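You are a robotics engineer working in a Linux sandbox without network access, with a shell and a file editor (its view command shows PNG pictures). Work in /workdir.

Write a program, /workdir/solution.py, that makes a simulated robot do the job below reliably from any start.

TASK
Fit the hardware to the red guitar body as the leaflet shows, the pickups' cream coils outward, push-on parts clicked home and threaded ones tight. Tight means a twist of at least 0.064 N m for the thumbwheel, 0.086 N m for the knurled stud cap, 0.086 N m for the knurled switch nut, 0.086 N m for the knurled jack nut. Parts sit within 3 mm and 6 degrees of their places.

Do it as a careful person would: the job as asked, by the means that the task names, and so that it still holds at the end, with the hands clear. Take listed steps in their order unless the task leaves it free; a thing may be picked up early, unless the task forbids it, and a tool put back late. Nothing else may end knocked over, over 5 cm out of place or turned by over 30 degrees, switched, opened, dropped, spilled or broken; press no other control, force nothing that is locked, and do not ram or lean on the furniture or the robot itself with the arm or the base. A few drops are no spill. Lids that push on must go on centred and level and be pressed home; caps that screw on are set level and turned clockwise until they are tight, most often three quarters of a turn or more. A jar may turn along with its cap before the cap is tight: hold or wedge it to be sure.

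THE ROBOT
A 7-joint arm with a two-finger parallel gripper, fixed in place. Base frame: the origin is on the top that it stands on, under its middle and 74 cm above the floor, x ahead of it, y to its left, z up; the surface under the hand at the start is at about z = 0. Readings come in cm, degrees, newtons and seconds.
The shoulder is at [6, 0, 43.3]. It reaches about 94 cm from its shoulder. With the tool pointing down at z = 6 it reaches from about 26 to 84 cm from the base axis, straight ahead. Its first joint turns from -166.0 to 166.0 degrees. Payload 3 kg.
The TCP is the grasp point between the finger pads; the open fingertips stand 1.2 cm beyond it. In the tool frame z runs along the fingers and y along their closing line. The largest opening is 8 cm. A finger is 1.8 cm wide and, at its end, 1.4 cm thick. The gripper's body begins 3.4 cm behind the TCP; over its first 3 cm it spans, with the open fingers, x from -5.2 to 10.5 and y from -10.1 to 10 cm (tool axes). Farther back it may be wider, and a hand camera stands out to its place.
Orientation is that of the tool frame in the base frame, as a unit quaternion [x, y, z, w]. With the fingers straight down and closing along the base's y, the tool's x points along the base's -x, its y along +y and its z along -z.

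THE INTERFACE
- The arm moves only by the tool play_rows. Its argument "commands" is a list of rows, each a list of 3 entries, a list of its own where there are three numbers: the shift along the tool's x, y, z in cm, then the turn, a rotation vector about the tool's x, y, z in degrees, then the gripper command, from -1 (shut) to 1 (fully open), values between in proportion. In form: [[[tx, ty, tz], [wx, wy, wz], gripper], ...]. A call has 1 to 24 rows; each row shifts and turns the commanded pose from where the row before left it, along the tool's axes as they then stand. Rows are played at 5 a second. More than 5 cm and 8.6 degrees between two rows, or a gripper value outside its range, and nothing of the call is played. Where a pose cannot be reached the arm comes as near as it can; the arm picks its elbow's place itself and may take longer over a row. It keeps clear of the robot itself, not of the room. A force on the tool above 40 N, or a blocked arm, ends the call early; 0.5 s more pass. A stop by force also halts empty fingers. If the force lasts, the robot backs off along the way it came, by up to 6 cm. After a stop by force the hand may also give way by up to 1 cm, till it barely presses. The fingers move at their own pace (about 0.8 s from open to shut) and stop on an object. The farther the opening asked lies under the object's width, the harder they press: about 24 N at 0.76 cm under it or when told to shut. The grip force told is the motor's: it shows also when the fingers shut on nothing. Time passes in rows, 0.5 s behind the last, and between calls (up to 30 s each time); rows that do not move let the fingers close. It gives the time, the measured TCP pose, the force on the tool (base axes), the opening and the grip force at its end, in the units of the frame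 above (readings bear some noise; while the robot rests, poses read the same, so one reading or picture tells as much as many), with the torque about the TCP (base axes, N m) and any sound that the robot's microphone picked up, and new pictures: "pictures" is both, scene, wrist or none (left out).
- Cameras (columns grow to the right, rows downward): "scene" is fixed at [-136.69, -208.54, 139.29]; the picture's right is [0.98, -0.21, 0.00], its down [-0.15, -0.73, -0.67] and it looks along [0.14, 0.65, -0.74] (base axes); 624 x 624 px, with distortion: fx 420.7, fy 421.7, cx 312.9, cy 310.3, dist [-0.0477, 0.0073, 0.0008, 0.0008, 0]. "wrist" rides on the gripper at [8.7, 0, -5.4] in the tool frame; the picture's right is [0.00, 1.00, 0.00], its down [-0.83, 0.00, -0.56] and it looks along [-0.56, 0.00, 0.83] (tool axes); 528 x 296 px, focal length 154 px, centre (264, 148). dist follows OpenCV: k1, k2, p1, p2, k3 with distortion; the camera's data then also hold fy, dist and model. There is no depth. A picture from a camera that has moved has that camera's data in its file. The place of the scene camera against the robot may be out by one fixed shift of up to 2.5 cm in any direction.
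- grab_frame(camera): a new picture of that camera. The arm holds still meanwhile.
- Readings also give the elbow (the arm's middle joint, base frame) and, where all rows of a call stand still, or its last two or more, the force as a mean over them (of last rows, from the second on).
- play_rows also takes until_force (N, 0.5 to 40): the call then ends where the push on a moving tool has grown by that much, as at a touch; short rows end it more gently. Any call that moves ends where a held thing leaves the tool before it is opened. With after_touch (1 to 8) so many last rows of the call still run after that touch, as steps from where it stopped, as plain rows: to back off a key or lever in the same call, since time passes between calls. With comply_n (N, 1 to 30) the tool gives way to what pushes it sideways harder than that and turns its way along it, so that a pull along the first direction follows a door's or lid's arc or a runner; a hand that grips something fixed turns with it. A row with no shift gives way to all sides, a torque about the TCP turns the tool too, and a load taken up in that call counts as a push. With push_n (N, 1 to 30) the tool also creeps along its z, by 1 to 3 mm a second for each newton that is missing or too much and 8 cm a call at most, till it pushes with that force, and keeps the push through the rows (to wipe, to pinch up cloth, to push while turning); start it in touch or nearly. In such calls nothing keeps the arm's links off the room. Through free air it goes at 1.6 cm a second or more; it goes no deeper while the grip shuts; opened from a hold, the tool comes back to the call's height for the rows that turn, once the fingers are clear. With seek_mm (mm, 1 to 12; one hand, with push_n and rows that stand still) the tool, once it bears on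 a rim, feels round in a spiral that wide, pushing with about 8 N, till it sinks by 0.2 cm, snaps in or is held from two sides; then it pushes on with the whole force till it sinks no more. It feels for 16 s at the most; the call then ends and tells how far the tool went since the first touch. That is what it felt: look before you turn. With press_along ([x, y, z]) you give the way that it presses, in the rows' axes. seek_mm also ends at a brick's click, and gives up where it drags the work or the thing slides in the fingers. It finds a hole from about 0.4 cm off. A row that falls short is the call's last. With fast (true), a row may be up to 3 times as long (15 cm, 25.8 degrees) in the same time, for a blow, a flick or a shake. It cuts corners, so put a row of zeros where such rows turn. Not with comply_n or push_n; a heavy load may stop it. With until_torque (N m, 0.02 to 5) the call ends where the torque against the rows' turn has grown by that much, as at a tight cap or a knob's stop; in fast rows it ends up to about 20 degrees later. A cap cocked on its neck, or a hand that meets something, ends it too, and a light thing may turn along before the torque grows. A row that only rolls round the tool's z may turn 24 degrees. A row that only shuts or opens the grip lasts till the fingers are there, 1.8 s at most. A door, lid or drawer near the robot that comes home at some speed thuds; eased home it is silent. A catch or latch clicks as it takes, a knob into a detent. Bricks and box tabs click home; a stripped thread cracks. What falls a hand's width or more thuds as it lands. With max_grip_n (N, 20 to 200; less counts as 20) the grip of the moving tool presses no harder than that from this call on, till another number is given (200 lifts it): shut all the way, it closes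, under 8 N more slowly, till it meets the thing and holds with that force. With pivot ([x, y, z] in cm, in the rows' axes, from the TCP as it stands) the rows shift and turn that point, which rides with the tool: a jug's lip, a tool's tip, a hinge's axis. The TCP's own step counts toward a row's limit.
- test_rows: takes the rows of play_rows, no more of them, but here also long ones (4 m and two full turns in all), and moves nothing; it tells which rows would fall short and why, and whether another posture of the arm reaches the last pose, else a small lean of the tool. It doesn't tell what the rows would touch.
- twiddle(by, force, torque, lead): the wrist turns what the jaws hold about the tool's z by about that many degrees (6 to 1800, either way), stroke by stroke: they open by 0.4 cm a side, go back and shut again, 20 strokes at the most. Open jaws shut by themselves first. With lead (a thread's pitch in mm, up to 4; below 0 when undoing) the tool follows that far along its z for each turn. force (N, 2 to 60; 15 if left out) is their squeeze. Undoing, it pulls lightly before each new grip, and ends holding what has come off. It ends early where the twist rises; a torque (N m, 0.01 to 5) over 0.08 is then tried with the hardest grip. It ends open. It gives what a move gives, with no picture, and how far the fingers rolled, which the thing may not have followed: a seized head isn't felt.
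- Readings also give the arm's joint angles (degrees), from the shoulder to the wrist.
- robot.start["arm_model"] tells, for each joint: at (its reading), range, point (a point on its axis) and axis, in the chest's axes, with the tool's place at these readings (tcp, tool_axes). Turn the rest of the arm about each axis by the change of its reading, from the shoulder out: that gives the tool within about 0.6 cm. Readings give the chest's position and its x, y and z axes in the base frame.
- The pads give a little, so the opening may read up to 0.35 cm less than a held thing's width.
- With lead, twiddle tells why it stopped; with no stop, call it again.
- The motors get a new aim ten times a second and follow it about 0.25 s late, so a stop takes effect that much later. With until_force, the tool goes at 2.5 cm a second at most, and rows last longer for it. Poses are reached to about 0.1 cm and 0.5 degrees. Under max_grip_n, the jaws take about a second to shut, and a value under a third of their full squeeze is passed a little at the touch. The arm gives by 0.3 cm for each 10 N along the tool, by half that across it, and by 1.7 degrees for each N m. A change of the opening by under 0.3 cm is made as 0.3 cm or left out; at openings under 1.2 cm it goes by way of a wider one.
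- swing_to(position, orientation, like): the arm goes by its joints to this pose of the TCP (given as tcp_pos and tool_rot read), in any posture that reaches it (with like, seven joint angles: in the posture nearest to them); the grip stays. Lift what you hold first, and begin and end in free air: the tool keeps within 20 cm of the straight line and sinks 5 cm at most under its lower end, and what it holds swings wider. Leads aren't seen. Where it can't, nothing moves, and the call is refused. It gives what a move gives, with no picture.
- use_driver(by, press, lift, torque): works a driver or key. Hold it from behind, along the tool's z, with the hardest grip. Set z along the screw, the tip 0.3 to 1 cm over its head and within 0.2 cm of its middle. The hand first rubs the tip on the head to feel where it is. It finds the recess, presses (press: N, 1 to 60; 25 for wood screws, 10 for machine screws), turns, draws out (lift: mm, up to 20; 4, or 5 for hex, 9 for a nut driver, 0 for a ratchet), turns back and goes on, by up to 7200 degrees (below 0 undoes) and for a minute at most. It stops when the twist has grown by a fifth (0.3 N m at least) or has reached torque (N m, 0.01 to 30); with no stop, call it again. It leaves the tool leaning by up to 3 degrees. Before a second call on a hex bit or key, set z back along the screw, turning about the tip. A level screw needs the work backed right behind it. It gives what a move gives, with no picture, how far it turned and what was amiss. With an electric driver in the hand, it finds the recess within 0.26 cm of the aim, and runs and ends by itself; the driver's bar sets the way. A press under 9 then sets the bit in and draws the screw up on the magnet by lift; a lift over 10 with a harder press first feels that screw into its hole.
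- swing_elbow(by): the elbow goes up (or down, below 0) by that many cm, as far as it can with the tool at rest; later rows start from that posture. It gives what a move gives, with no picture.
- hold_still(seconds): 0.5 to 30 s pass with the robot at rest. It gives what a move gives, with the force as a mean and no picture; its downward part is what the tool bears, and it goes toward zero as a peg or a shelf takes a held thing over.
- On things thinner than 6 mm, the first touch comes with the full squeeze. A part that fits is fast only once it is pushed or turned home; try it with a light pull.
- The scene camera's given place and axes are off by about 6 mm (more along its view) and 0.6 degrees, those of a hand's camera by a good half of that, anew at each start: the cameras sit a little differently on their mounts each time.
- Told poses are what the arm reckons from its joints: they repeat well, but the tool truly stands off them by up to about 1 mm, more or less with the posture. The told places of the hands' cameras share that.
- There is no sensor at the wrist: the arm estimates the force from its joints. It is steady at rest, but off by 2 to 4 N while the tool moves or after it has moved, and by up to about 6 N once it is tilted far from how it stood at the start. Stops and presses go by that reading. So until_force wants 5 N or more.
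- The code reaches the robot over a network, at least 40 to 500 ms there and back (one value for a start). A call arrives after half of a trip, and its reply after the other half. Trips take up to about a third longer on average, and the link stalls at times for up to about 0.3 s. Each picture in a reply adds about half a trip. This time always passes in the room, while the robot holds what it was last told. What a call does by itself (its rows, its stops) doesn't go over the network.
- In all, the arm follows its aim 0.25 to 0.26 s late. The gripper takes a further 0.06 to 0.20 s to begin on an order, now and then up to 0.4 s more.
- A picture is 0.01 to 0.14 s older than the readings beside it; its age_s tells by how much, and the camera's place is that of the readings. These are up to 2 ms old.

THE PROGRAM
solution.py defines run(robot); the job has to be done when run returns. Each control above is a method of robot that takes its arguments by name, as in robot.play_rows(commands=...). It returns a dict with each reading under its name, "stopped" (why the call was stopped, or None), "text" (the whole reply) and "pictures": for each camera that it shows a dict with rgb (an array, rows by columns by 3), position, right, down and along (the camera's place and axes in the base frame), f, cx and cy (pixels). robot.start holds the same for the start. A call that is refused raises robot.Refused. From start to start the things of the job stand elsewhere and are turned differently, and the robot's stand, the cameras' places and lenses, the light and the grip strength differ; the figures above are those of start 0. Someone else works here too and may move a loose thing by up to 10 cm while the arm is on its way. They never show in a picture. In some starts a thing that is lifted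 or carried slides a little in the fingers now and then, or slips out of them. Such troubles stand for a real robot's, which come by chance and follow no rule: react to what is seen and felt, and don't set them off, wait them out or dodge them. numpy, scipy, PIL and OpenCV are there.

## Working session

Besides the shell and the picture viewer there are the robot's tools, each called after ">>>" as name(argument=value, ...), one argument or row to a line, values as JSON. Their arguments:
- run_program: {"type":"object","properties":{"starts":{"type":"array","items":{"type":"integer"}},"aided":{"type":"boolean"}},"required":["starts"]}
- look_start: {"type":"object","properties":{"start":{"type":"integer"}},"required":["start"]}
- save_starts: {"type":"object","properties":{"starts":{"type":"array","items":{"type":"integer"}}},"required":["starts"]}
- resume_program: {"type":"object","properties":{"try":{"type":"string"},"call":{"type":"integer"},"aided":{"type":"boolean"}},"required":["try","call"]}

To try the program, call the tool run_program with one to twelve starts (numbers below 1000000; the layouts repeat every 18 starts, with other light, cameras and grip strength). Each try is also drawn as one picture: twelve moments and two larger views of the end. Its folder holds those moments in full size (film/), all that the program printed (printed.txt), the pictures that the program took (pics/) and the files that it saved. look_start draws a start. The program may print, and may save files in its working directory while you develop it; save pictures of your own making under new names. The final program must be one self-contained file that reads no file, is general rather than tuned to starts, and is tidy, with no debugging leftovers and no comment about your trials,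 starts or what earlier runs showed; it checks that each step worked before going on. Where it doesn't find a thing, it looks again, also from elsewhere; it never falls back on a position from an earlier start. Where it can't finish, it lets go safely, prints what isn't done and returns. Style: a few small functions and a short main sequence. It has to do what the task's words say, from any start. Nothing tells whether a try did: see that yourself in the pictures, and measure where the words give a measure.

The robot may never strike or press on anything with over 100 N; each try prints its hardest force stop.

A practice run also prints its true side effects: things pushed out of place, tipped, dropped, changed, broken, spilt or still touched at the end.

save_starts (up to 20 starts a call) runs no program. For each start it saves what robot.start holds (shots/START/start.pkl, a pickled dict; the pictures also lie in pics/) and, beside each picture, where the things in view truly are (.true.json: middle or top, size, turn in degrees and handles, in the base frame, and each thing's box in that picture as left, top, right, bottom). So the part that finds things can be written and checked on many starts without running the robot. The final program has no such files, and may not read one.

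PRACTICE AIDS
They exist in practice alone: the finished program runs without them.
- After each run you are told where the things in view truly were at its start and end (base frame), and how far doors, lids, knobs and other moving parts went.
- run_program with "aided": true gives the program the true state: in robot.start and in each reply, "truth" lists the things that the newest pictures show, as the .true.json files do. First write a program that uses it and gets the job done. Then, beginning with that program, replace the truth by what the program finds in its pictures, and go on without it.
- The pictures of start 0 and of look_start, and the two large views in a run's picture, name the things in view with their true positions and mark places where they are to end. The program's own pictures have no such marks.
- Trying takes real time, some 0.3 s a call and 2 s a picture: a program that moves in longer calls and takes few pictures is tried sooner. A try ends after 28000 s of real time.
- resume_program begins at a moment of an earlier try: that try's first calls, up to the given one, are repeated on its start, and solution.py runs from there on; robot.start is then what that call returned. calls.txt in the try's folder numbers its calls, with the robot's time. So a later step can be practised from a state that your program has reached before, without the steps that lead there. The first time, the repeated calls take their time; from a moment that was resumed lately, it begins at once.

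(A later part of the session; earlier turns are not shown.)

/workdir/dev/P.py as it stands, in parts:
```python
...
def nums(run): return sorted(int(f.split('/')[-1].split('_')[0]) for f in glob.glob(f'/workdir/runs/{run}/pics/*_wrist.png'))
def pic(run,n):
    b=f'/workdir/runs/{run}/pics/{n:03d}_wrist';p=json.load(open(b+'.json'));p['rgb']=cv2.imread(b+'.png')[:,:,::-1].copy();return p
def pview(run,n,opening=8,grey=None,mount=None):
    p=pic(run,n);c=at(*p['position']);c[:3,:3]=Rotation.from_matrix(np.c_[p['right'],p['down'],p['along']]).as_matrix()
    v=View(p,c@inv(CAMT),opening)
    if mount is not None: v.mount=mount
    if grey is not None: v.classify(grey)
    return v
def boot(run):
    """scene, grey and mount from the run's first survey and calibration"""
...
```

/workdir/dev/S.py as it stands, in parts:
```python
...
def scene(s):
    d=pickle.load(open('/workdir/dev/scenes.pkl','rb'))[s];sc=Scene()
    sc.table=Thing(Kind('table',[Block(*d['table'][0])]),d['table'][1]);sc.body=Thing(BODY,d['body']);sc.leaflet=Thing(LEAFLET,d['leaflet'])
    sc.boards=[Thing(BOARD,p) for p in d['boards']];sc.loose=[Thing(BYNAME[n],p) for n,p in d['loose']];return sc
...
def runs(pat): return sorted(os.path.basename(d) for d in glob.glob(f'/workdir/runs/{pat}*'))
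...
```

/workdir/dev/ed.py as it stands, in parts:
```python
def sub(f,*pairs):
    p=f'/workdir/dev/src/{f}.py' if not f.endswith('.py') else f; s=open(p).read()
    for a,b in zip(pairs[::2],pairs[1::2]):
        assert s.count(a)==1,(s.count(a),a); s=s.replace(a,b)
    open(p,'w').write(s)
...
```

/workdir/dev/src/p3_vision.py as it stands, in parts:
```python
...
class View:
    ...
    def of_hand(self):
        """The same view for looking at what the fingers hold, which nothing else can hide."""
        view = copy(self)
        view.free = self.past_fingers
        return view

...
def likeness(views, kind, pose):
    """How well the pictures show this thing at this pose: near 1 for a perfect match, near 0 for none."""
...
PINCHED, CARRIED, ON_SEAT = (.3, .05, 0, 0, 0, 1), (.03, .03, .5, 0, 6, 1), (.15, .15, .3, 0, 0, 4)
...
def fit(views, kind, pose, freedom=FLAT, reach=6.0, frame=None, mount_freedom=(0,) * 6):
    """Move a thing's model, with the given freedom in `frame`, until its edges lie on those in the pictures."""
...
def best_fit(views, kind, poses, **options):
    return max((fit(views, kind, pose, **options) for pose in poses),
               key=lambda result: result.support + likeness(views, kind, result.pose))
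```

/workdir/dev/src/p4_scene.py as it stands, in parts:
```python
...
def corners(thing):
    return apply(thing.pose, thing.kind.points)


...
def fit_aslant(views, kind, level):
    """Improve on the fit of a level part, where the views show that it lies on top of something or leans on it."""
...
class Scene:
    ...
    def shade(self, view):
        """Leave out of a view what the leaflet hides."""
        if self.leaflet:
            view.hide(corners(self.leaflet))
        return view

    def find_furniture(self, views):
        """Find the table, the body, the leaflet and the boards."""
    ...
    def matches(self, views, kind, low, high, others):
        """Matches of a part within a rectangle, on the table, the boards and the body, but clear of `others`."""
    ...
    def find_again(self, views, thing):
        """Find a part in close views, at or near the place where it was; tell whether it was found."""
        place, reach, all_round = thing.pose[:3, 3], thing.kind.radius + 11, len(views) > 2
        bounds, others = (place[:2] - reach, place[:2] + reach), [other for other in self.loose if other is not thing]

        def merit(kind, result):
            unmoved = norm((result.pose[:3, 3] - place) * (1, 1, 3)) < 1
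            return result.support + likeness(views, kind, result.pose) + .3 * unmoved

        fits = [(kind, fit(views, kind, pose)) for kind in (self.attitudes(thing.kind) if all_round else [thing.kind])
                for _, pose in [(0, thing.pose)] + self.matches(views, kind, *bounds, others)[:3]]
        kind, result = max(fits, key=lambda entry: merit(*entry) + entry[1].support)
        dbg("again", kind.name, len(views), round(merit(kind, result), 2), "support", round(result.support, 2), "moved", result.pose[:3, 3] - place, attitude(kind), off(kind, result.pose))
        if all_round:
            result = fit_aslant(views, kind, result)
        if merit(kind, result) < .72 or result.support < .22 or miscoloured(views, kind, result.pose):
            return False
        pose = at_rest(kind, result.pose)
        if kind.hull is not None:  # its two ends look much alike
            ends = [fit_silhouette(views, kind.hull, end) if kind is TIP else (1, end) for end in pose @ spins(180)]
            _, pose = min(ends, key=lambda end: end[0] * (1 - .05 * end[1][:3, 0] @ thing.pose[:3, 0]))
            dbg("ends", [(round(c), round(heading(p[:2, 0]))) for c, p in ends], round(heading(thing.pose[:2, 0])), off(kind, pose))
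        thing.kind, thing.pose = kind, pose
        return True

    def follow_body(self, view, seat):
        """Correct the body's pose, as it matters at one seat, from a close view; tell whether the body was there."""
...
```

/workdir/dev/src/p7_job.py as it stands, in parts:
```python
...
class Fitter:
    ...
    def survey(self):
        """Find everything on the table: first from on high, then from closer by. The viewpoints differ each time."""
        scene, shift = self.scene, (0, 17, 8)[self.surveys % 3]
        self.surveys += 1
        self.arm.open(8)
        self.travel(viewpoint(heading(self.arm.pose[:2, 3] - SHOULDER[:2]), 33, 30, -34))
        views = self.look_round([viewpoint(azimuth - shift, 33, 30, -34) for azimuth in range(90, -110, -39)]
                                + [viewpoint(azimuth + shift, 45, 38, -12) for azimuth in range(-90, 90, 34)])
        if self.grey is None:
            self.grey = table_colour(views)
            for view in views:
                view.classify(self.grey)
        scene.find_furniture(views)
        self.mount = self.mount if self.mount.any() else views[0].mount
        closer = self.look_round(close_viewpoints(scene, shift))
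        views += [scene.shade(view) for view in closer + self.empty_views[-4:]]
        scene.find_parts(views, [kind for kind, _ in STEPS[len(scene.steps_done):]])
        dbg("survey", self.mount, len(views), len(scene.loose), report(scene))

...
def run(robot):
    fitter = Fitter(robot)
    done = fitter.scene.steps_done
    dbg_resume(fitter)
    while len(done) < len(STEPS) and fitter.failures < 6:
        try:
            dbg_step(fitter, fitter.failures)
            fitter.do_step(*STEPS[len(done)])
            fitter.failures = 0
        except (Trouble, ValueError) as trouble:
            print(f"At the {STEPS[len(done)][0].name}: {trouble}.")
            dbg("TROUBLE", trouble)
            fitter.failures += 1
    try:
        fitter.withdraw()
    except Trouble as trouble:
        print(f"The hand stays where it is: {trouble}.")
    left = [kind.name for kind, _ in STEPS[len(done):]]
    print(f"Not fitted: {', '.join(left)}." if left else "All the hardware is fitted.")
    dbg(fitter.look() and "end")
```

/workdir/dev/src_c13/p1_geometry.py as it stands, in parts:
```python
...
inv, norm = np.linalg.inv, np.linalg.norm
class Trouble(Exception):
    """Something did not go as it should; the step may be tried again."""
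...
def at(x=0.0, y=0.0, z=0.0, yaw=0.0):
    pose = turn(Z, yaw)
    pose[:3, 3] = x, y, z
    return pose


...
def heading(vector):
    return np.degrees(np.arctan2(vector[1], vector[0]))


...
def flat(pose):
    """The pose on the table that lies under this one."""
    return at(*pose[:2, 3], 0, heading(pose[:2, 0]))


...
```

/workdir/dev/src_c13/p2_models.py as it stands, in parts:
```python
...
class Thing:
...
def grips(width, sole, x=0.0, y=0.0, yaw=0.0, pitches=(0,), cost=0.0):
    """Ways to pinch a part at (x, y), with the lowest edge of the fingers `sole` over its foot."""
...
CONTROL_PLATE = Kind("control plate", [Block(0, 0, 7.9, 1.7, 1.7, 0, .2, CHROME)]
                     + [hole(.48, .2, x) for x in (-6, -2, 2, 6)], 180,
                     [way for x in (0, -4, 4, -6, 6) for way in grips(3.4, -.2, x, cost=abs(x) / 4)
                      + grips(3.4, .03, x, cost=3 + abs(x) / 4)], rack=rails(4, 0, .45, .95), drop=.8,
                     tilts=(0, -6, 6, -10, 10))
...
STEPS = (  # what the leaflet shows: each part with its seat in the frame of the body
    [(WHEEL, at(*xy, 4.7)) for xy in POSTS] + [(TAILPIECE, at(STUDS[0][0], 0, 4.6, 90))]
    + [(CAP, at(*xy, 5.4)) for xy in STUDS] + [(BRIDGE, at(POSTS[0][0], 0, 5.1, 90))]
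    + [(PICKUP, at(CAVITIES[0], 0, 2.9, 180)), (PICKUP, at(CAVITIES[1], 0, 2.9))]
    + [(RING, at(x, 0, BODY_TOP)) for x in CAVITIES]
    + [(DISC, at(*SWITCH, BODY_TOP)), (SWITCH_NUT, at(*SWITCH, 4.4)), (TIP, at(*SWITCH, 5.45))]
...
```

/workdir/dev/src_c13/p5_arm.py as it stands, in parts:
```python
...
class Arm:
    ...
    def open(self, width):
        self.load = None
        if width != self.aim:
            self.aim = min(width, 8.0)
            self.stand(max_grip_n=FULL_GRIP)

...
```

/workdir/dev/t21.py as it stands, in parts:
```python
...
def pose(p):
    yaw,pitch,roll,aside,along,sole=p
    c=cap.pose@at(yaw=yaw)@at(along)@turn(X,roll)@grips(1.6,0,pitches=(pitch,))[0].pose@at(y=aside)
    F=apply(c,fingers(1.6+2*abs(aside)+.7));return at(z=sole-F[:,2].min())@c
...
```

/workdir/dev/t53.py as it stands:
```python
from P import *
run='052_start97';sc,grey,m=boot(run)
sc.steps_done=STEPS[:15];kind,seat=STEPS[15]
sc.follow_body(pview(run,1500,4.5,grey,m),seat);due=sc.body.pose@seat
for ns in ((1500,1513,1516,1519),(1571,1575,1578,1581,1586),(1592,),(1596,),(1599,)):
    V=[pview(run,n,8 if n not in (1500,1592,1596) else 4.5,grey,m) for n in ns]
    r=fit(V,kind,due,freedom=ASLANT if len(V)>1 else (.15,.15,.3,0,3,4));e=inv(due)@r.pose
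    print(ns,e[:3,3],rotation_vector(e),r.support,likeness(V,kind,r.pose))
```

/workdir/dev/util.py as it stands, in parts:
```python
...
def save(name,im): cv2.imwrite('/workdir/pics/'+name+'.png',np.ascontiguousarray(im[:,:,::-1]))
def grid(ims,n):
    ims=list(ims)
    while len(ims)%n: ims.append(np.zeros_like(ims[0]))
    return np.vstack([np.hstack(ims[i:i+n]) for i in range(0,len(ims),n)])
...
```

```bash
cd /workdir/dev; python t53.py; grep -h "seated control" ../runs/04[5-9]*/dbg.txt | cut -c1-150 | head -40; cat > t57.py <<'EOF'
from P import *
import S
run='052_start97';sc,grey,m=boot(run)
sc.steps_done=STEPS[:15];kind,seat=STEPS[15];sc.upset={kind.name}
S.dbg=print
for ns in ((1173,1176,1179,1182,1187),(1264,1267,1270,1275,1282),(1361,1364,1368),(1443,1446,1449,1452,1457)):
    V=[sc.shade(pview(run,n,8,grey,m)) for n in ns];print(ns,[v.tool[:3,3] for v in V])
    t=Thing(kind,at(78.9,.8,1.7,86));print(sc.find_again(V,t),t.pose[:3,3],t.pose[:3,2])
EOF
python t57.py
```

```text
(1500, 1513, 1516, 1519) [-0.18  0.1   0.38] [ 4.28 -0.1   0.5 ] 0.5012057493078419 0.5598987428873939
(1571, 1575, 1578, 1581, 1586) [-0.18  0.08  0.41] [-0.18  0.13  0.44] 0.5814740099734209 0.5533980763694741
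(1592,) [-0.19  0.07  0.46] [-0.    0.49  0.49] 0.5909402558060017 0.6120402521701982
(1596,) [-0.2   0.07  0.41] [0.   0.28 0.47] 0.6143303729644046 0.5812133616818005
(1599,) [-0.22  0.06  0.43] [0.   0.24 0.47] 0.6149476977819636 0.5741462236922342
seated control plate [-0.01  0.09  0.03] -0.1 support 0.75 like 0.66 | off [-0.09 -0.05] foot 0.00 yaw 0.0 tilt 0
seated control plate [-0.01  0.04  0.02] 0.0 support 0.65 like 0.57 | off [-0.03  0.02] foot 0.00 yaw 0.3 tilt 0
seated control plate [-0.07  0.06  0.07] 0.1 support 0.7 like 0.6 | off [-0.02  0.01] foot 0.00 yaw -0.0 tilt 0
seated control plate [0.04 0.04 0.01] 0.1 support 0.73 like 0.67 | off [-0.06  0.1 ] foot 0.00 yaw 0.0 tilt 0
seated control plate [-0.08  0.08  0.11] -0.1 support 0.78 like 0.44 | off [-0.11 -0.08] foot 0.00 yaw 0.1 tilt 0
seated control plate [-0.05  0.07  0.04] -0.1 support 0.71 like 0.66 | off [-0.06 -0.02] foot 0.00 yaw -0.3 tilt 0
seated control plate [-0.05  0.09  0.08] 0.1 support 0.79 like 0.59 | off [-0.08  0.08] foot 0.00 yaw 0.2 tilt 0
seated control plate [0.01 0.06 0.03] -0.1 support 0.72 like 0.5 | off [-0.07  0.09] foot 0.00 yaw -0.4 tilt 0
seated control plate [-0.04  0.09  0.07] 0.4 support 0.65 like 0.54 | off [-0.1   0.09] foot 0.00 yaw -0.8 tilt 0
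seated control plate [-0.04  0.07  0.04] -0.1 support 0.67 like 0.56 | off [-0.06  0.  ] foot 0.00 yaw -0.0 tilt 0
seated control plate [0.05 0.07 0.06] -0.1 support 0.32 like -0.0 | off [ -9.74 -13.71] foot 4.20 yaw 2.5 tilt 24
seated control plate [0.   0.09 0.04] -0.3 support 0.3 like -0.0 | off [ -9.74 -14.23] foot 4.20 yaw 3.6 tilt 23
seated control plate [0.01 0.09 0.04] -0.0 support 0.31 like -0.0 | off [ -9.74 -14.21] foot 4.20 yaw 3.5 tilt 23
seated control plate [ 0.05  0.04 -0.  ] -1.0 support 0.2 like -0.0 | off [-14.47 -19.35] foot 4.20 yaw -53.0 tilt 7
seated control plate [-0.05  0.08  0.07] -0.4 support 0.69 like 0.63 | off [-0.1  -0.01] foot 0.00 yaw -0.1 tilt 0
seated control plate [0.02 0.07 0.01] -0.1 support 0.8 like 0.67 | off [-0.05  0.05] foot 0.00 yaw -0.4 tilt 0
seated control plate [-0.01 -0.04  0.08] -1.4 support 0.23 like -0.01 | off [-13.   -10.97] foot 4.20 yaw -75.1 tilt 0
seated control plate [0.01 0.03 0.06] -0.2 support 0.26 like -0.01 | off [ -9.22 -11.59] foot 4.20 yaw 72.9 tilt 180
seated control plate [ 0.03 -0.03  0.05] -1.3 support 0.2 like -0.01 | off [ -9.22 -11.57] foot 4.20 yaw 72.9 tilt 180
seated control plate [-0.03  0.08  0.03] -0.3 support 0.67 like 0.56 | off [-0.06 -0.03] foot 0.00 yaw 0.1 tilt 0
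seated control plate [0.01 0.11 0.  ] -0.4 support 0.6 like 0.52 
seated control plate [-0.04  0.08  0.04] 0.1 support 0.79 like 0.64 
seated control plate [-0.03  0.08  0.08] -0.1 support 0.77 like 0.61 
seated control plate [-0.05  0.06  0.08] -0.1 support 0.77 like 0.66 
seated control plate [0.02 0.08 0.11] 0.1 support 0.62 like 0.64 
seated control plate [0.   0.09 0.  ] -0.3 support 0.62 like 0.43 
seated control plate [0.02 0.05 0.03] -0.2 support 0.3 like 0.0 
seated control plate [-0.05  0.04  0.03] -0.3 support 0.77 like 0.65 
seated control plate [-0.02  0.1   0.1 ] -0.6 support 0.6 like 0.47 
seated control plate [0.02 0.09 0.07] 0.0 support 0.67 like 0.35 
(1173, 1176, 1179, 1182, 1187) [array([79.  ,  0.95,  8.63]), array([79.01,  1.02,  8.66]), array([78.87,  1.  ,  8.7 ]), array([78.87,  0.9 ,  8.62]), array([78.9 ,  0.95,  8.67])]
again control plate 5 0.9 support 0.23 moved [0.13 0.04 0.  ]  
aslant 0.31 [79.06  0.87  1.54] [-0.09 -0.11  0.99] 
True [79.03  0.84  1.7 ] [0. 0. 1.]
(1264, 1267, 1270, 1275, 1282) [array([79.39, -3.2 ,  7.09]), array([80.27, -0.34,  6.3 ]), array([80.85, -0.78,  8.96]), array([79.2 , -3.27,  6.94]), array([84.19, -3.5 ,  9.96])]
again control plate 5 0.91 support 0.22 moved [0.22 0.03 0.  ]  
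aslant 0.35 [79.1   0.85  1.52] [-0.06 -0.1   0.99] 
True [79.1   0.85  1.52] [-0.06 -0.1   0.99]
(1361, 1364, 1368) [array([80.23, -4.33,  6.32]), array([74.81, -3.52, 11.72]), array([69.07, -6.25, 16.01])]
again control plate 3 1.06 support 0.32 moved [ 0.2  -0.01  0.  ]  
aslant 0.4 [79.11  0.77  1.6 ] [-0.05 -0.1   0.99] 
True [79.1   0.79  1.7 ] [0. 0. 1.]
(1443, 1446, 1449, 1452, 1457) [array([79.07,  4.61,  8.71]), array([79.11,  4.64,  8.65]), array([78.92,  4.6 ,  8.72]), array([79.05,  4.5 ,  8.65]), array([79.08,  4.55,  8.76])]
again control plate 5 0.89 support 0.2 moved [0.11 0.02 0.  ]  
aslant 0.33 [79.05  0.86  1.57] [-0.09 -0.12  0.99] 
True [79.05  0.86  1.57] [-0.09 -0.12  0.99]
```

```bash
cd /workdir/dev; cat > t58.py <<'EOF'
from P import *
import S
run='052_start97';sc,grey,m=boot(run)
sc.steps_done=STEPS[:15];kind,seat=STEPS[15];sc.upset={kind.name}
for ns in ((1173,1176,1179,1182,1187),(1264,1267,1270,1275,1282),(1361,1364,1368),(1443,1446,1449,1452,1457)):
    V=[sc.shade(pview(run,n,8,grey,m)) for n in ns];print(ns)
    place=np.array([79,.8]);t0=time.time()
    for score,pose in sc.matches(V,kind,place-19,place+19,[])[:5]:
        r=fit(V,kind,pose);a=fit_aslant(V,kind,r)
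        print('  ',round(score,2),pose[:3,3],'level %.2f %.2f'%(r.support,likeness(V,kind,r.pose)),'aslant %.2f %.2f'%(a.support,likeness(V,kind,a.pose)),a.pose[:3,3],a.pose[:3,2],round(time.time()-t0))
EOF
python t58.py
```

```text
(1173, 1176, 1179, 1182, 1187)
   0.43 [78.8 -3.2  0. ] level 0.15 0.43 aslant 0.46 0.68 [79.01 -3.11  1.05] [-0.08 -0.12  0.99] 2
   0.36 [79.   0.7  1.7] level 0.23 0.37 aslant 0.23 0.37 [79.03  0.84  1.7 ] [0. 0. 1.] 3
   0.34 [78.8  0.7  0.8] level 0.17 0.34 aslant 0.32 0.43 [79.05  0.87  1.54] [-0.09 -0.11  0.99] 3
   0.32 [79. -7.  0.] level 0.14 0.32 aslant 0.35 0.42 [78.96 -7.07  0.6 ] [-0.09 -0.13  0.99] 4
   0.29 [78.8 -1.2  0. ] level 0.11 0.29 aslant 0.11 0.29 [78.8  -1.24  0.  ] [0. 0. 1.] 5
(1264, 1267, 1270, 1275, 1282)
   0.47 [78.8 -3.2  0. ] level 0.17 0.48 aslant 0.44 0.71 [79.06 -3.12  1.04] [-0.06 -0.12  0.99] 2
   0.39 [78.8  0.7  0.8] level 0.17 0.40 aslant 0.35 0.44 [79.1   0.85  1.52] [-0.06 -0.1   0.99] 3
   0.37 [79.2  0.7  1.7] level 0.22 0.39 aslant 0.35 0.44 [79.1   0.85  1.52] [-0.06 -0.1   0.99] 4
   0.35 [79.  -5.4  0. ] level 0.11 0.36 aslant 0.11 0.36 [78.87 -5.42  0.  ] [0. 0. 1.] 5
   0.34 [79. -7.  0.] level 0.15 0.34 aslant 0.30 0.44 [79.01 -7.07  0.61] [-0.08 -0.12  0.99] 6
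(1361, 1364, 1368)
   0.44 [79.2 -3.2  0. ] level 0.24 0.44 aslant 0.45 0.67 [79.07 -3.16  1.1 ] [-0.06 -0.11  0.99] 1
   0.39 [79.   0.5  1.7] level 0.32 0.44 aslant 0.32 0.44 [79.1   0.79  1.7 ] [0. 0. 1.] 2
   0.37 [79.2  0.9  0.8] level 0.24 0.39 aslant 0.40 0.44 [79.11  0.77  1.6 ] [-0.05 -0.1   0.99] 3
   0.35 [79.2 -1.   0. ] level 0.16 0.34 aslant 0.16 0.34 [79.28 -0.9   0.  ] [0. 0. 1.] 3
   0.34 [79.  -6.8  0. ] level 0.15 0.35 aslant 0.31 0.41 [78.99 -7.14  0.72] [-0.03 -0.12  0.99] 4
(1443, 1446, 1449, 1452, 1457)
   0.4 [79.  -3.2  0. ] level 0.15 0.40 aslant 0.47 0.65 [78.99 -3.11  1.07] [-0.09 -0.12  0.99] 2
   0.38 [79.   0.7  1.7] level 0.20 0.39 aslant 0.33 0.43 [79.05  0.86  1.57] [-0.09 -0.12  0.99] 3
   0.34 [78.8  0.7  0.8] level 0.15 0.34 aslant 0.33 0.43 [79.04  0.86  1.57] [-0.09 -0.12  0.99] 4
   0.3 [78.8 -7.2  0. ] level 0.12 0.31 aslant 0.38 0.42 [78.95 -7.06  0.59] [-0.08 -0.13  0.99] 5
   0.26 [79.2  3.1  1.7] level 0.14 0.27 aslant 0.14 0.27 [79.13  3.04  1.7 ] [0. 0. 1.] 6
```

```bash
cd /workdir/dev; cat > e.py <<'EOF'
from ed import *
s=open('src/p4_scene.py').read()
a=s.index("        kind, result = max(fits, key=lambda entry: merit(*entry) + entry[1].support)\n")
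b=s.index("        if merit(kind, result) < .72")
s=s[:a]+'''        if all_round and thing.kind is CONTROL_PLATE:  # its row of holes also matches a hole farther on
            fits = [(kind, fit_aslant(views, kind, result)) for kind, result in fits]
'''+s[a:]
open('src/p4_scene.py','w').write(s)
sub('p7_job','fitter.failures < 6','fitter.failures < 9')
EOF
python e.py; python t57.py | grep -v "^aslant"; python - <<'EOF'
from P import *
run='052_start106'
print([(n,round(pview(run,n).tool[2,3])) for n in nums(run)[30:110]])
EOF
```

```text
(1173, 1176, 1179, 1182, 1187) [array([79.  ,  0.95,  8.63]), array([79.01,  1.02,  8.66]), array([78.87,  1.  ,  8.7 ]), array([78.87,  0.9 ,  8.62]), array([78.9 ,  0.95,  8.67])]
again control plate 5 1.14 support 0.46 moved [ 0.11 -3.91 -0.65]  
True [79.01 -3.11  1.05] [-0.08 -0.12  0.99]
(1264, 1267, 1270, 1275, 1282) [array([79.39, -3.2 ,  7.09]), array([80.27, -0.34,  6.3 ]), array([80.85, -0.78,  8.96]), array([79.2 , -3.27,  6.94]), array([84.19, -3.5 ,  9.96])]
again control plate 5 1.14 support 0.44 moved [ 0.16 -3.92 -0.66]  
True [79.06 -3.12  1.04] [-0.06 -0.12  0.99]
(1361, 1364, 1368) [array([80.23, -4.33,  6.32]), array([74.81, -3.52, 11.72]), array([69.07, -6.25, 16.01])]
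again control plate 3 1.12 support 0.45 moved [ 0.17 -3.96 -0.6 ]  
True [79.07 -3.16  1.1 ] [-0.06 -0.11  0.99]
(1443, 1446, 1449, 1452, 1457) [array([79.07,  4.61,  8.71]), array([79.11,  4.64,  8.65]), array([78.92,  4.6 ,  8.72]), array([79.05,  4.5 ,  8.65]), array([79.08,  4.55,  8.76])]
again control plate 5 1.12 support 0.47 moved [ 0.09 -3.91 -0.63]  
True [78.99 -3.11  1.07] [-0.09 -0.12  0.99]
[(190, 9), (194, 5), (204, 2), (212, 8), (229, 9), (285, 12), (292, 8), (295, 4), (300, 1), (307, 9), (318, 12), (323, 8), (326, 5), (333, 2), (339, 9), (352, 10), (431, 14), (438, 21), (441, 21), (444, 21), (447, 21), (450, 21), (453, 21), (458, 31), (461, 31), (464, 31), (467, 31), (470, 31), (473, 31), (476, 17), (479, 17), (485, 17), (489, 17), (492, 17), (498, 6), (503, 10), (507, 7), (511, 10), (517, 6), (525, 8), (528, 5), (533, 2), (541, 9), (551, 9), (558, 9), (577, 14), (583, 10), (618, 14), (622, 8), (625, 5), (632, 2), (639, 9), (655, 10), (687, 14), (694, 8), (697, 4), (702, 1), (710, 9), (718, 13), (725, 9), (737, 9), (744, 9), (747, 6), (756, 3), (764, 12), (770, 21), (773, 21), (776, 21), (779, 21), (782, 21), (785, 21), (789, 31), (792, 31), (795, 31), (798, 31), (801, 31), (804, 31), (807, 17), (810, 17), (817, 17)]
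```

```bash
cd /workdir/dev; cat > t59.py <<'EOF'
from P import *
import sys
run=sys.argv[1];ims=[]
for n in map(int,sys.argv[2:]):
    im=pic(run,n)['rgb'][70:250,144:384];im=cv2.resize(im,None,fx=2,fy=2,interpolation=cv2.INTER_CUBIC);cv2.putText(im,str(n),(5,25),0,.8,(255,255,0),2);ims.append(im)
save('a',grid(ims,3))
EOF
python t59.py 052_start106 333 339 352 431 498 507 528 533 541 551 558 577 583 618 639; awk '$1>325 && $1<420' ../runs/052_start106/calls.txt | awk '{printf "%s:%s ",$1,$4}'
```

```text
326:swing_to 327:play_rows 328:swing_to 329:play_rows 330:swing_to 331:twiddle 332:swing_to 333:twiddle 334:swing_to 335:twiddle 336:swing_to 337:twiddle 338:swing_to 339:twiddle 340:swing_to 341:twiddle 342:swing_to 343:twiddle 344:swing_to 345:twiddle 346:swing_to 347:twiddle 348:swing_to 349:twiddle 350:swing_to 351:twiddle 352:swing_to 353:twiddle 354:swing_to 355:twiddle 356:swing_to 357:twiddle 358:swing_to 359:twiddle 360:swing_to 361:twiddle 362:swing_to 363:twiddle 364:swing_to 365:twiddle 366:swing_to 367:twiddle 368:swing_to 369:twiddle 370:swing_to 371:twiddle 372:swing_to 373:twiddle 374:play_rows 375:play_rows 376:play_rows 377:swing_to 378:swing_to 379:swing_to 380:swing_to 381:swing_to 382:play_rows 383:hold_still 384:grab_frame 385:play_rows 386:swing_to 387:swing_to 388:swing_to 389:swing_to 390:hold_still 391:grab_frame 392:swing_to 393:hold_still 394:grab_frame 395:swing_to 396:hold_still 397:grab_frame 398:swing_to 399:hold_still 400:grab_frame 401:swing_to 402:hold_still 403:grab_frame 404:swing_to 405:hold_still 406:grab_frame 407:play_rows 408:swing_to 409:hold_still 410:grab_frame 411:swing_to 412:hold_still 413:grab_frame 414:swing_to 415:hold_still 416:grab_frame 417:swing_to 418:hold_still 419:grab_frame 
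```

View /workdir/pics/a.png

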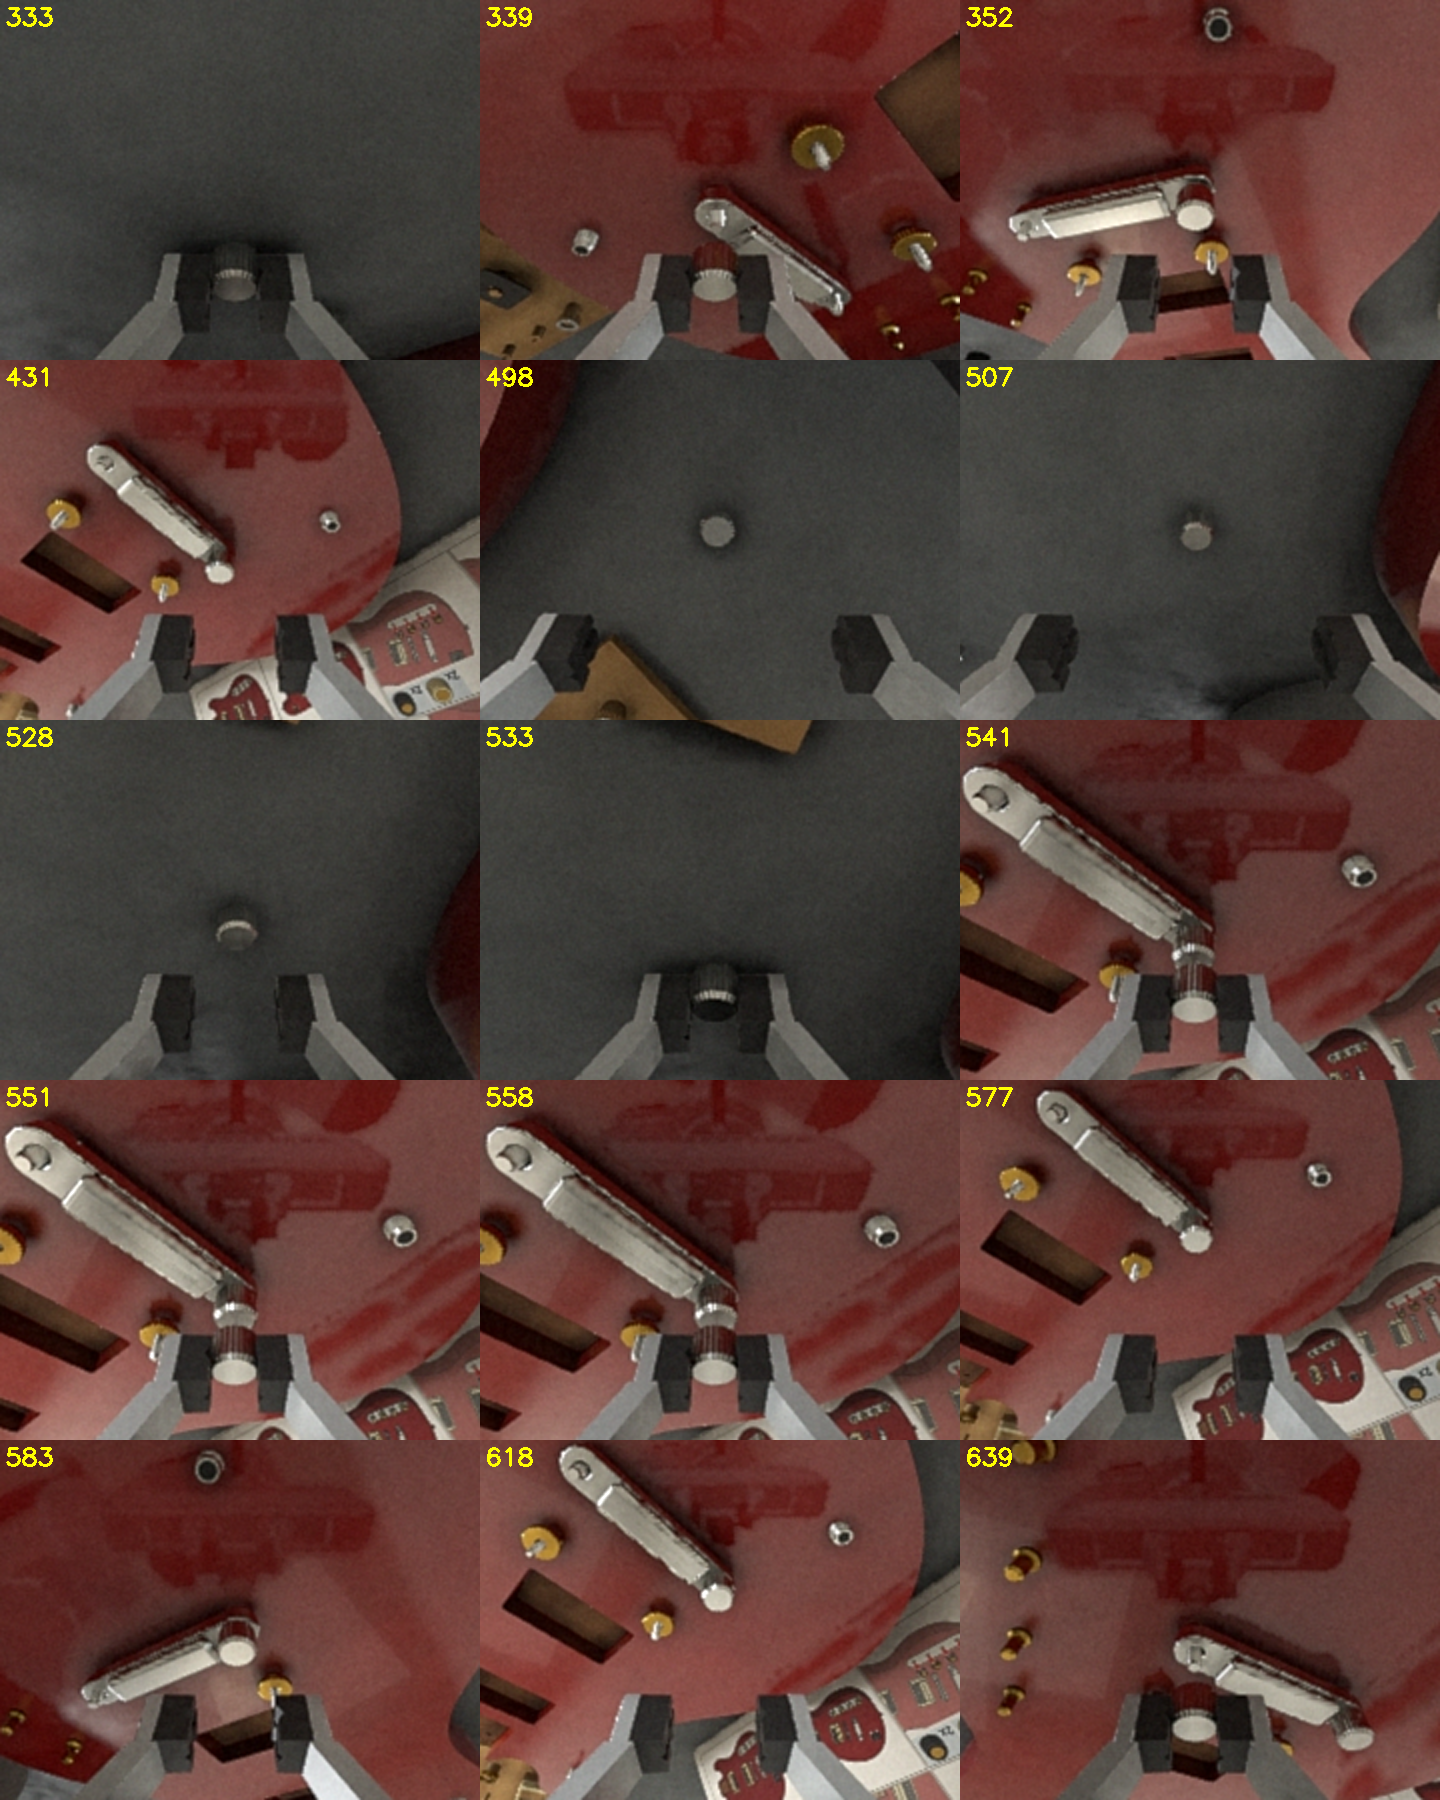

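```bash
cd /workdir/dev; cat > t60.py <<'EOF'
from P import *
run='052_start106';sc,grey,m=boot(run)
sc.steps_done=STEPS[:3];kind,seat=STEPS[3]
for ns in ((352,),(431,),(352,431),(541,),(551,),(558,),(577,),(583,),(577,583),(618,)):
    V=[pview(run,n,2.4,grey,m) for n in ns]
    sc.follow_body(deepcopy(V[0]),seat);due=sc.body.pose@seat
    r=best_fit(V,kind,[due@at(z=z) for z in (0,.33,.8,1.1)],freedom=(.3,.3,.4,5,5,0) if len(V)>1 else ON_SEAT,frame=due);e=inv(due)@r.pose
    print(ns,e[:3,3],e[:3,2],round(r.support,2),round(likeness(V,kind,r.pose),2), 'tool',(inv(due)@V[0].tool)[:3,3])
for n in (333,339):
    v=pview(run,n,1.55,grey,m);g=inv(kind.grips[0].pose)
    r=best_fit([v.of_hand()],kind,[at(z=-s)@v.tool@g for s in (0,.35)],freedom=(.3,.05,.3,0,5,0),frame=at(z=v.tool[2,3])@flat(v.tool));print(n,(inv(v.tool)@r.pose)[:3,3],g[:3,3],r.pose[:3,2],r.support)
EOF
python t60.py; sed -n '296,331p' ../runs/052_start106/calls.txt | tr '\n' '|'; grep -h "touch stud\|sought" ../runs/049*/dbg.txt | head -30; python t59.py 052_start106 352 583
```

```text
(352,) [-0.09  0.02  0.4 ] [0. 0. 1.] 0.64 0.5 tool [0.06 0.02 4.9 ]
(431,) [-0.05 -0.    0.68] [0. 0. 1.] 0.18 -0.01 tool [0.03 0.01 8.39]
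(352, 431) [-0.16  0.05  0.47] [-0.   -0.01  1.  ] 0.43 0.28 tool [0.06 0.02 4.9 ]
(541,) [-0.04  0.07  0.38] [0. 0. 1.] 0.2 0.01 tool [3.16 1.79 3.43]
(551,) [ 0.01 -0.03  0.34] [0. 0. 1.] 0.21 0.02 tool [3.17 1.73 3.47]
(558,) [0.01 0.02 0.38] [0. 0. 1.] 0.21 0.01 tool [3.18 1.72 3.46]
(577,) [-0.01 -0.08  0.2 ] [0. 0. 1.] 0.18 -0.0 tool [3.22 1.83 8.37]
(583,) [0.05 0.03 0.04] [0. 0. 1.] 0.26 -0.0 tool [3.22 1.72 4.86]
(577, 583) [ 0.05 -0.02 -0.01] [0.01 0.01 1.  ] 0.22 -0.0 tool [3.22 1.83 8.37]
(618,) [ 0.14 -0.1   1.14] [0. 0. 1.] 0.23 -0.01 tool [3.33 1.8  8.41]
333 [-0.17 -0.    1.71] [0.  0.  1.6] [ 0. -0.  1.] 0.6351126357968969
339 [-0.18 -0.    1.71] [0.  0.  1.6] [ 0. -0.  1.] 0.6243261351214808
296 697.8 s hold_still|297 698.0 s grab_frame|298 699.1 s play_rows|299 700.1 s play_rows|300 701.0 s play_rows|301 704.1 s play_rows|302 705.6 s play_rows|303 707.6 s play_rows|304 708.7 s play_rows|305 710.4 s play_rows|306 711.4 s play_rows|307 714.8 s swing_to|308 716.0 s hold_still|309 716.2 s grab_frame|310 717.3 s play_rows|311 718.2 s play_rows|312 719.1 s play_rows|313 721.5 s play_rows|314 722.5 s swing_to|315 725.0 s play_rows|316 732.2 s swing_to|317 734.5 s play_rows|318 740.9 s swing_to|319 743.4 s play_rows|320 749.8 s swing_to|321 751.4 s play_rows|322 757.8 s swing_to|323 760.3 s play_rows|324 766.8 s swing_to|325 768.3 s play_rows|326 774.7 s swing_to|327 777.3 s play_rows|328 783.7 s swing_to|329 785.6 s play_rows|330 792.1 s swing_to|331 794.6 s twiddle|touch stud cap True False [ 0.04  0.03 -0.08]
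touch stud cap True False [-0.06  0.05 -0.1 ]
sought [-0.07 -0.2   0.01]
sought [ 0.16 -0.23 -0.01]
sought [ 0.13 -0.13  0.  ]
sought [0.09 0.04 0.02]
sought [-0.03 -0.31 -0.21]
sought [-0.02 -0.02 -0.02]
sought [-0.02  0.09 -0.1 ]
touch stud cap True False [ 0.02 -0.01  0.26]
touch stud cap True False [-0.01 -0.04 -0.08]
sought [ 0.04 -0.14  0.03]
sought [ 0.12  0.14 -0.06]
sought [ 0.01 -0.13 -0.08]
sought [ 0.07 -0.09 -0.05]
sought [-0.01 -0.07 -0.12]
sought [ 0.02 -0.12 -0.16]
touch stud cap True False [-0.02 -0.01 -0.07]
touch stud cap True False [ 0.01 -0.   -0.01]
sought [-0.01 -0.11  0.11]
sought [-0.08 -0.09 -0.04]
sought [-0.05 -0.09 -0.17]
sought [ 0.02 -0.04 -0.01]
sought [-0.11 -0.21  0.02]
touch stud cap True False [ 0.01  0.01 -0.03]
touch stud cap True False [-0.01  0.04 -0.03]
sought [-0.01  0.04  0.02]
sought [-0.17 -0.2  -0.26]
sought [-0.05 -0.11 -0.08]
touch stud cap True False [-0.04 -0.   -0.08]
```

```bash
cd /workdir/dev; cat > t61.py <<'EOF'
from P import *
run='052_start106';sc,grey,m=boot(run)
sc.steps_done=STEPS[:3];kind,seat=STEPS[3]
def show(t): print(t,sc.body.pose[:2,3],round(heading(sc.body.pose[:2,0]),1),'seat',(sc.body.pose@seat)[:2,3])
show('start')
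for n in (229,285,307,318,339,352):
    print(sc.follow_body(pview(run,n,2.4,grey,m),seat),end=' ');show(n)
V=[pview(run,n,8,grey,m) for n in (438,441,444,447,450,453,458,461,464,467,470,473)]
sc.find_furniture(V);show('survey')
for n in (431,541,558,577,583,618,639):
    print(sc.follow_body(pview(run,n,2.4,grey,m),seat),end=' ');show(n)
EOF
python t61.py; sed -n '331,384p' ../runs/052_start106/calls.txt | tr '\n' '|'; ls ../runs/052_start106/film; ls ../runs/052_start106/pics | grep "^3[5-9].*png\|^4[0-3].*png" | tr '\n' ' '
```

```text
start [30.96 -8.92] -90.0 seat [35.06  1.59]
True 229 [30.94 -8.88] -90.2 seat [35.07  1.62]
True 285 [30.96 -8.83] -90.0 seat [35.07  1.68]
True 307 [30.98 -8.91] -89.9 seat [35.07  1.61]
True 318 [30.96 -8.87] -90.1 seat [35.08  1.63]
True 339 [30.97 -8.91] -90.0 seat [35.07  1.6 ]
True 352 [30.94 -8.89] -90.0 seat [35.04  1.62]
survey [ 31.94 -11.7 ] -94.2 seat [36.8  -1.51]
True 431 [ 31.97 -11.75] -94.3 seat [36.84 -1.58]
True 541 [ 31.94 -11.78] -94.2 seat [36.8  -1.59]
True 558 [ 31.93 -11.74] -94.2 seat [36.79 -1.56]
True 577 [ 31.92 -11.73] -94.3 seat [36.8  -1.56]
True 583 [ 31.92 -11.79] -94.2 seat [36.78 -1.61]
True 618 [ 31.93 -11.75] -94.3 seat [36.79 -1.57]
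True 639 [ 31.91 -11.72] -94.2 seat [36.78 -1.54]
331 794.6 s twiddle|332 795.6 s swing_to|333 797.8 s twiddle|334 798.8 s swing_to|335 801.0 s twiddle|336 802.0 s swing_to|337 804.2 s twiddle|338 805.2 s swing_to|339 807.4 s twiddle|340 808.3 s swing_to|341 810.5 s twiddle|342 811.5 s swing_to|343 813.7 s twiddle|344 814.7 s swing_to|345 816.9 s twiddle|346 817.9 s swing_to|347 820.1 s twiddle|348 821.1 s swing_to|349 823.3 s twiddle|350 824.2 s swing_to|351 826.5 s twiddle|352 827.4 s swing_to|353 829.6 s twiddle|354 830.6 s swing_to|355 832.8 s twiddle|356 833.8 s swing_to|357 836.0 s twiddle|358 837.0 s swing_to|359 839.2 s twiddle|360 840.1 s swing_to|361 842.4 s twiddle|362 843.3 s swing_to|363 845.6 s twiddle|364 846.5 s swing_to|365 848.7 s twiddle|366 849.7 s swing_to|367 851.9 s twiddle|368 852.8 s swing_to|369 855.1 s twiddle|370 856.0 s swing_to|371 858.2 s twiddle|372 859.2 s swing_to|373 861.4 s twiddle|374 863.3 s play_rows|375 864.8 s play_rows|376 868.7 s play_rows|377 871.1 s swing_to|378 873.5 s swing_to|379 875.9 s swing_to|380 878.3 s swing_to|381 880.7 s swing_to|382 882.0 s play_rows|383 883.2 s hold_still|384 883.4 s grab_frame|00_0s.png
01_50s.png
02_155s.png
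03_263s.png
04_420s.png
05_669s.png
06_1019s.png
07_1268s.png
08_1563s.png
09_1925s.png
10_2493s.png
11_2961s.png
352_wrist.png 431_wrist.png 438_wrist.png 
```

```bash
cd /workdir/dev; cat >> t61.py <<'EOF'
for ns in ((431,),(541,),(558,),(577,),(583,),(618,)):
    V=[pview(run,n,2.4,grey,m) for n in ns]
    sc.follow_body(deepcopy(V[0]),seat);due=sc.body.pose@seat
    r=best_fit(V,kind,[due@at(z=z) for z in (0,.33,.8,1.1)],freedom=ON_SEAT,frame=due);e=inv(due)@r.pose
    print(ns,e[:3,3],round(r.support,2),round(likeness(V,kind,r.pose),2), 'tool',(inv(due)@V[0].tool)[:3,3])
EOF
python t61.py | tail -6; for s in 106 91 92; do awk 'NR>1 && $4=="twiddle"{printf "%s:%.1f ",$1,$2-t} {t=$2} END{print ""}' ../runs/052_start$s/calls.txt; done
```

```text
(431,) [-0.04 -0.04  0.11] 0.53 0.69 tool [-3.02 -2.02  8.39]
(541,) [ 0.04 -0.03 -0.02] 0.31 0.26 tool [-0.05  0.02  3.43]
(558,) [-0.06 -0.03 -0.22] 0.22 0.49 tool [-0.   -0.03  3.46]
(577,) [ 0.02 -0.02  0.  ] 0.53 0.74 tool [0.04 0.07 8.37]
(583,) [-0.05  0.05  0.05] 0.59 0.4 tool [-0.01 -0.02  4.86]
(618,) [0.01 0.   0.02] 0.54 0.72 tool [0.13 0.05 8.41]
143:13.2 231:13.1 331:2.5 333:2.2 335:2.2 337:2.2 339:2.2 341:2.2 343:2.2 345:2.2 347:2.2 349:2.2 351:2.3 353:2.2 355:2.2 357:2.2 359:2.2 361:2.3 363:2.3 365:2.2 367:2.2 369:2.3 371:2.2 373:2.2 553:12.3 619:14.4 1066:12.5 1216:13.8 
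150:12.9 231:12.3 320:14.0 379:14.7 713:14.8 865:13.0 
148:13.0 223:12.1 321:13.6 383:13.7 686:12.7 839:13.0 
```

```bash
cd /workdir/dev; cat > e.py <<'EOF'
from ed import *
sub('p7_job','''        scene.find_furniture(views)
''','''        before = scene.body
        scene.find_furniture(views)
        if before and np.abs(corners(before) - corners(scene.body)).max() > 1.2:
            raise Trouble("the guitar body has moved")  # its seat wants another look before a part is fetched
''')
EOF
python e.py; sed -n '/def survey/,/def calibrate/p' src/p7_job.py; cat > t62.py <<'EOF'
from P import *
import sys
ims=[]
for run in runs(sys.argv[1]):
    f=sorted(glob.glob(f'/workdir/runs/{run}/film.png'))[0];im=cv2.imread(f)[620:980,640:1280,::-1].copy();cv2.putText(im,run,(5,25),0,.8,(255,255,255),2);ims.append(im)
save('a',grid(ims,2))
EOF
python t62.py 052
```

```text
    def survey(self):
        """Find everything on the table: first from on high, then from closer by. The viewpoints differ each time."""
        scene, shift = self.scene, (0, 17, 8)[self.surveys % 3]
        self.surveys += 1
        self.arm.open(8)
        self.travel(viewpoint(heading(self.arm.pose[:2, 3] - SHOULDER[:2]), 33, 30, -34))
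        views = self.look_round([viewpoint(azimuth - shift, 33, 30, -34) for azimuth in range(90, -110, -39)]
                                + [viewpoint(azimuth + shift, 45, 38, -12) for azimuth in range(-90, 90, 34)])
        if self.grey is None:
            self.grey = table_colour(views)
            for view in views:
                view.classify(self.grey)
        before = scene.body
        scene.find_furniture(views)
        if before and np.abs(corners(before) - corners(scene.body)).max() > 1.2:
            raise Trouble("the guitar body has moved")  # its seat wants another look before a part is fetched
        self.mount = self.mount if self.mount.any() else views[0].mount
        closer = self.look_round(close_viewpoints(scene, shift))
        views += [scene.shade(view) for view in closer + self.empty_views[-4:]]
        scene.find_parts(views, [kind for kind, _ in STEPS[len(scene.steps_done):]])
        dbg("survey", self.mount, len(views), len(scene.loose), report(scene))

    def calibrate(self):
```

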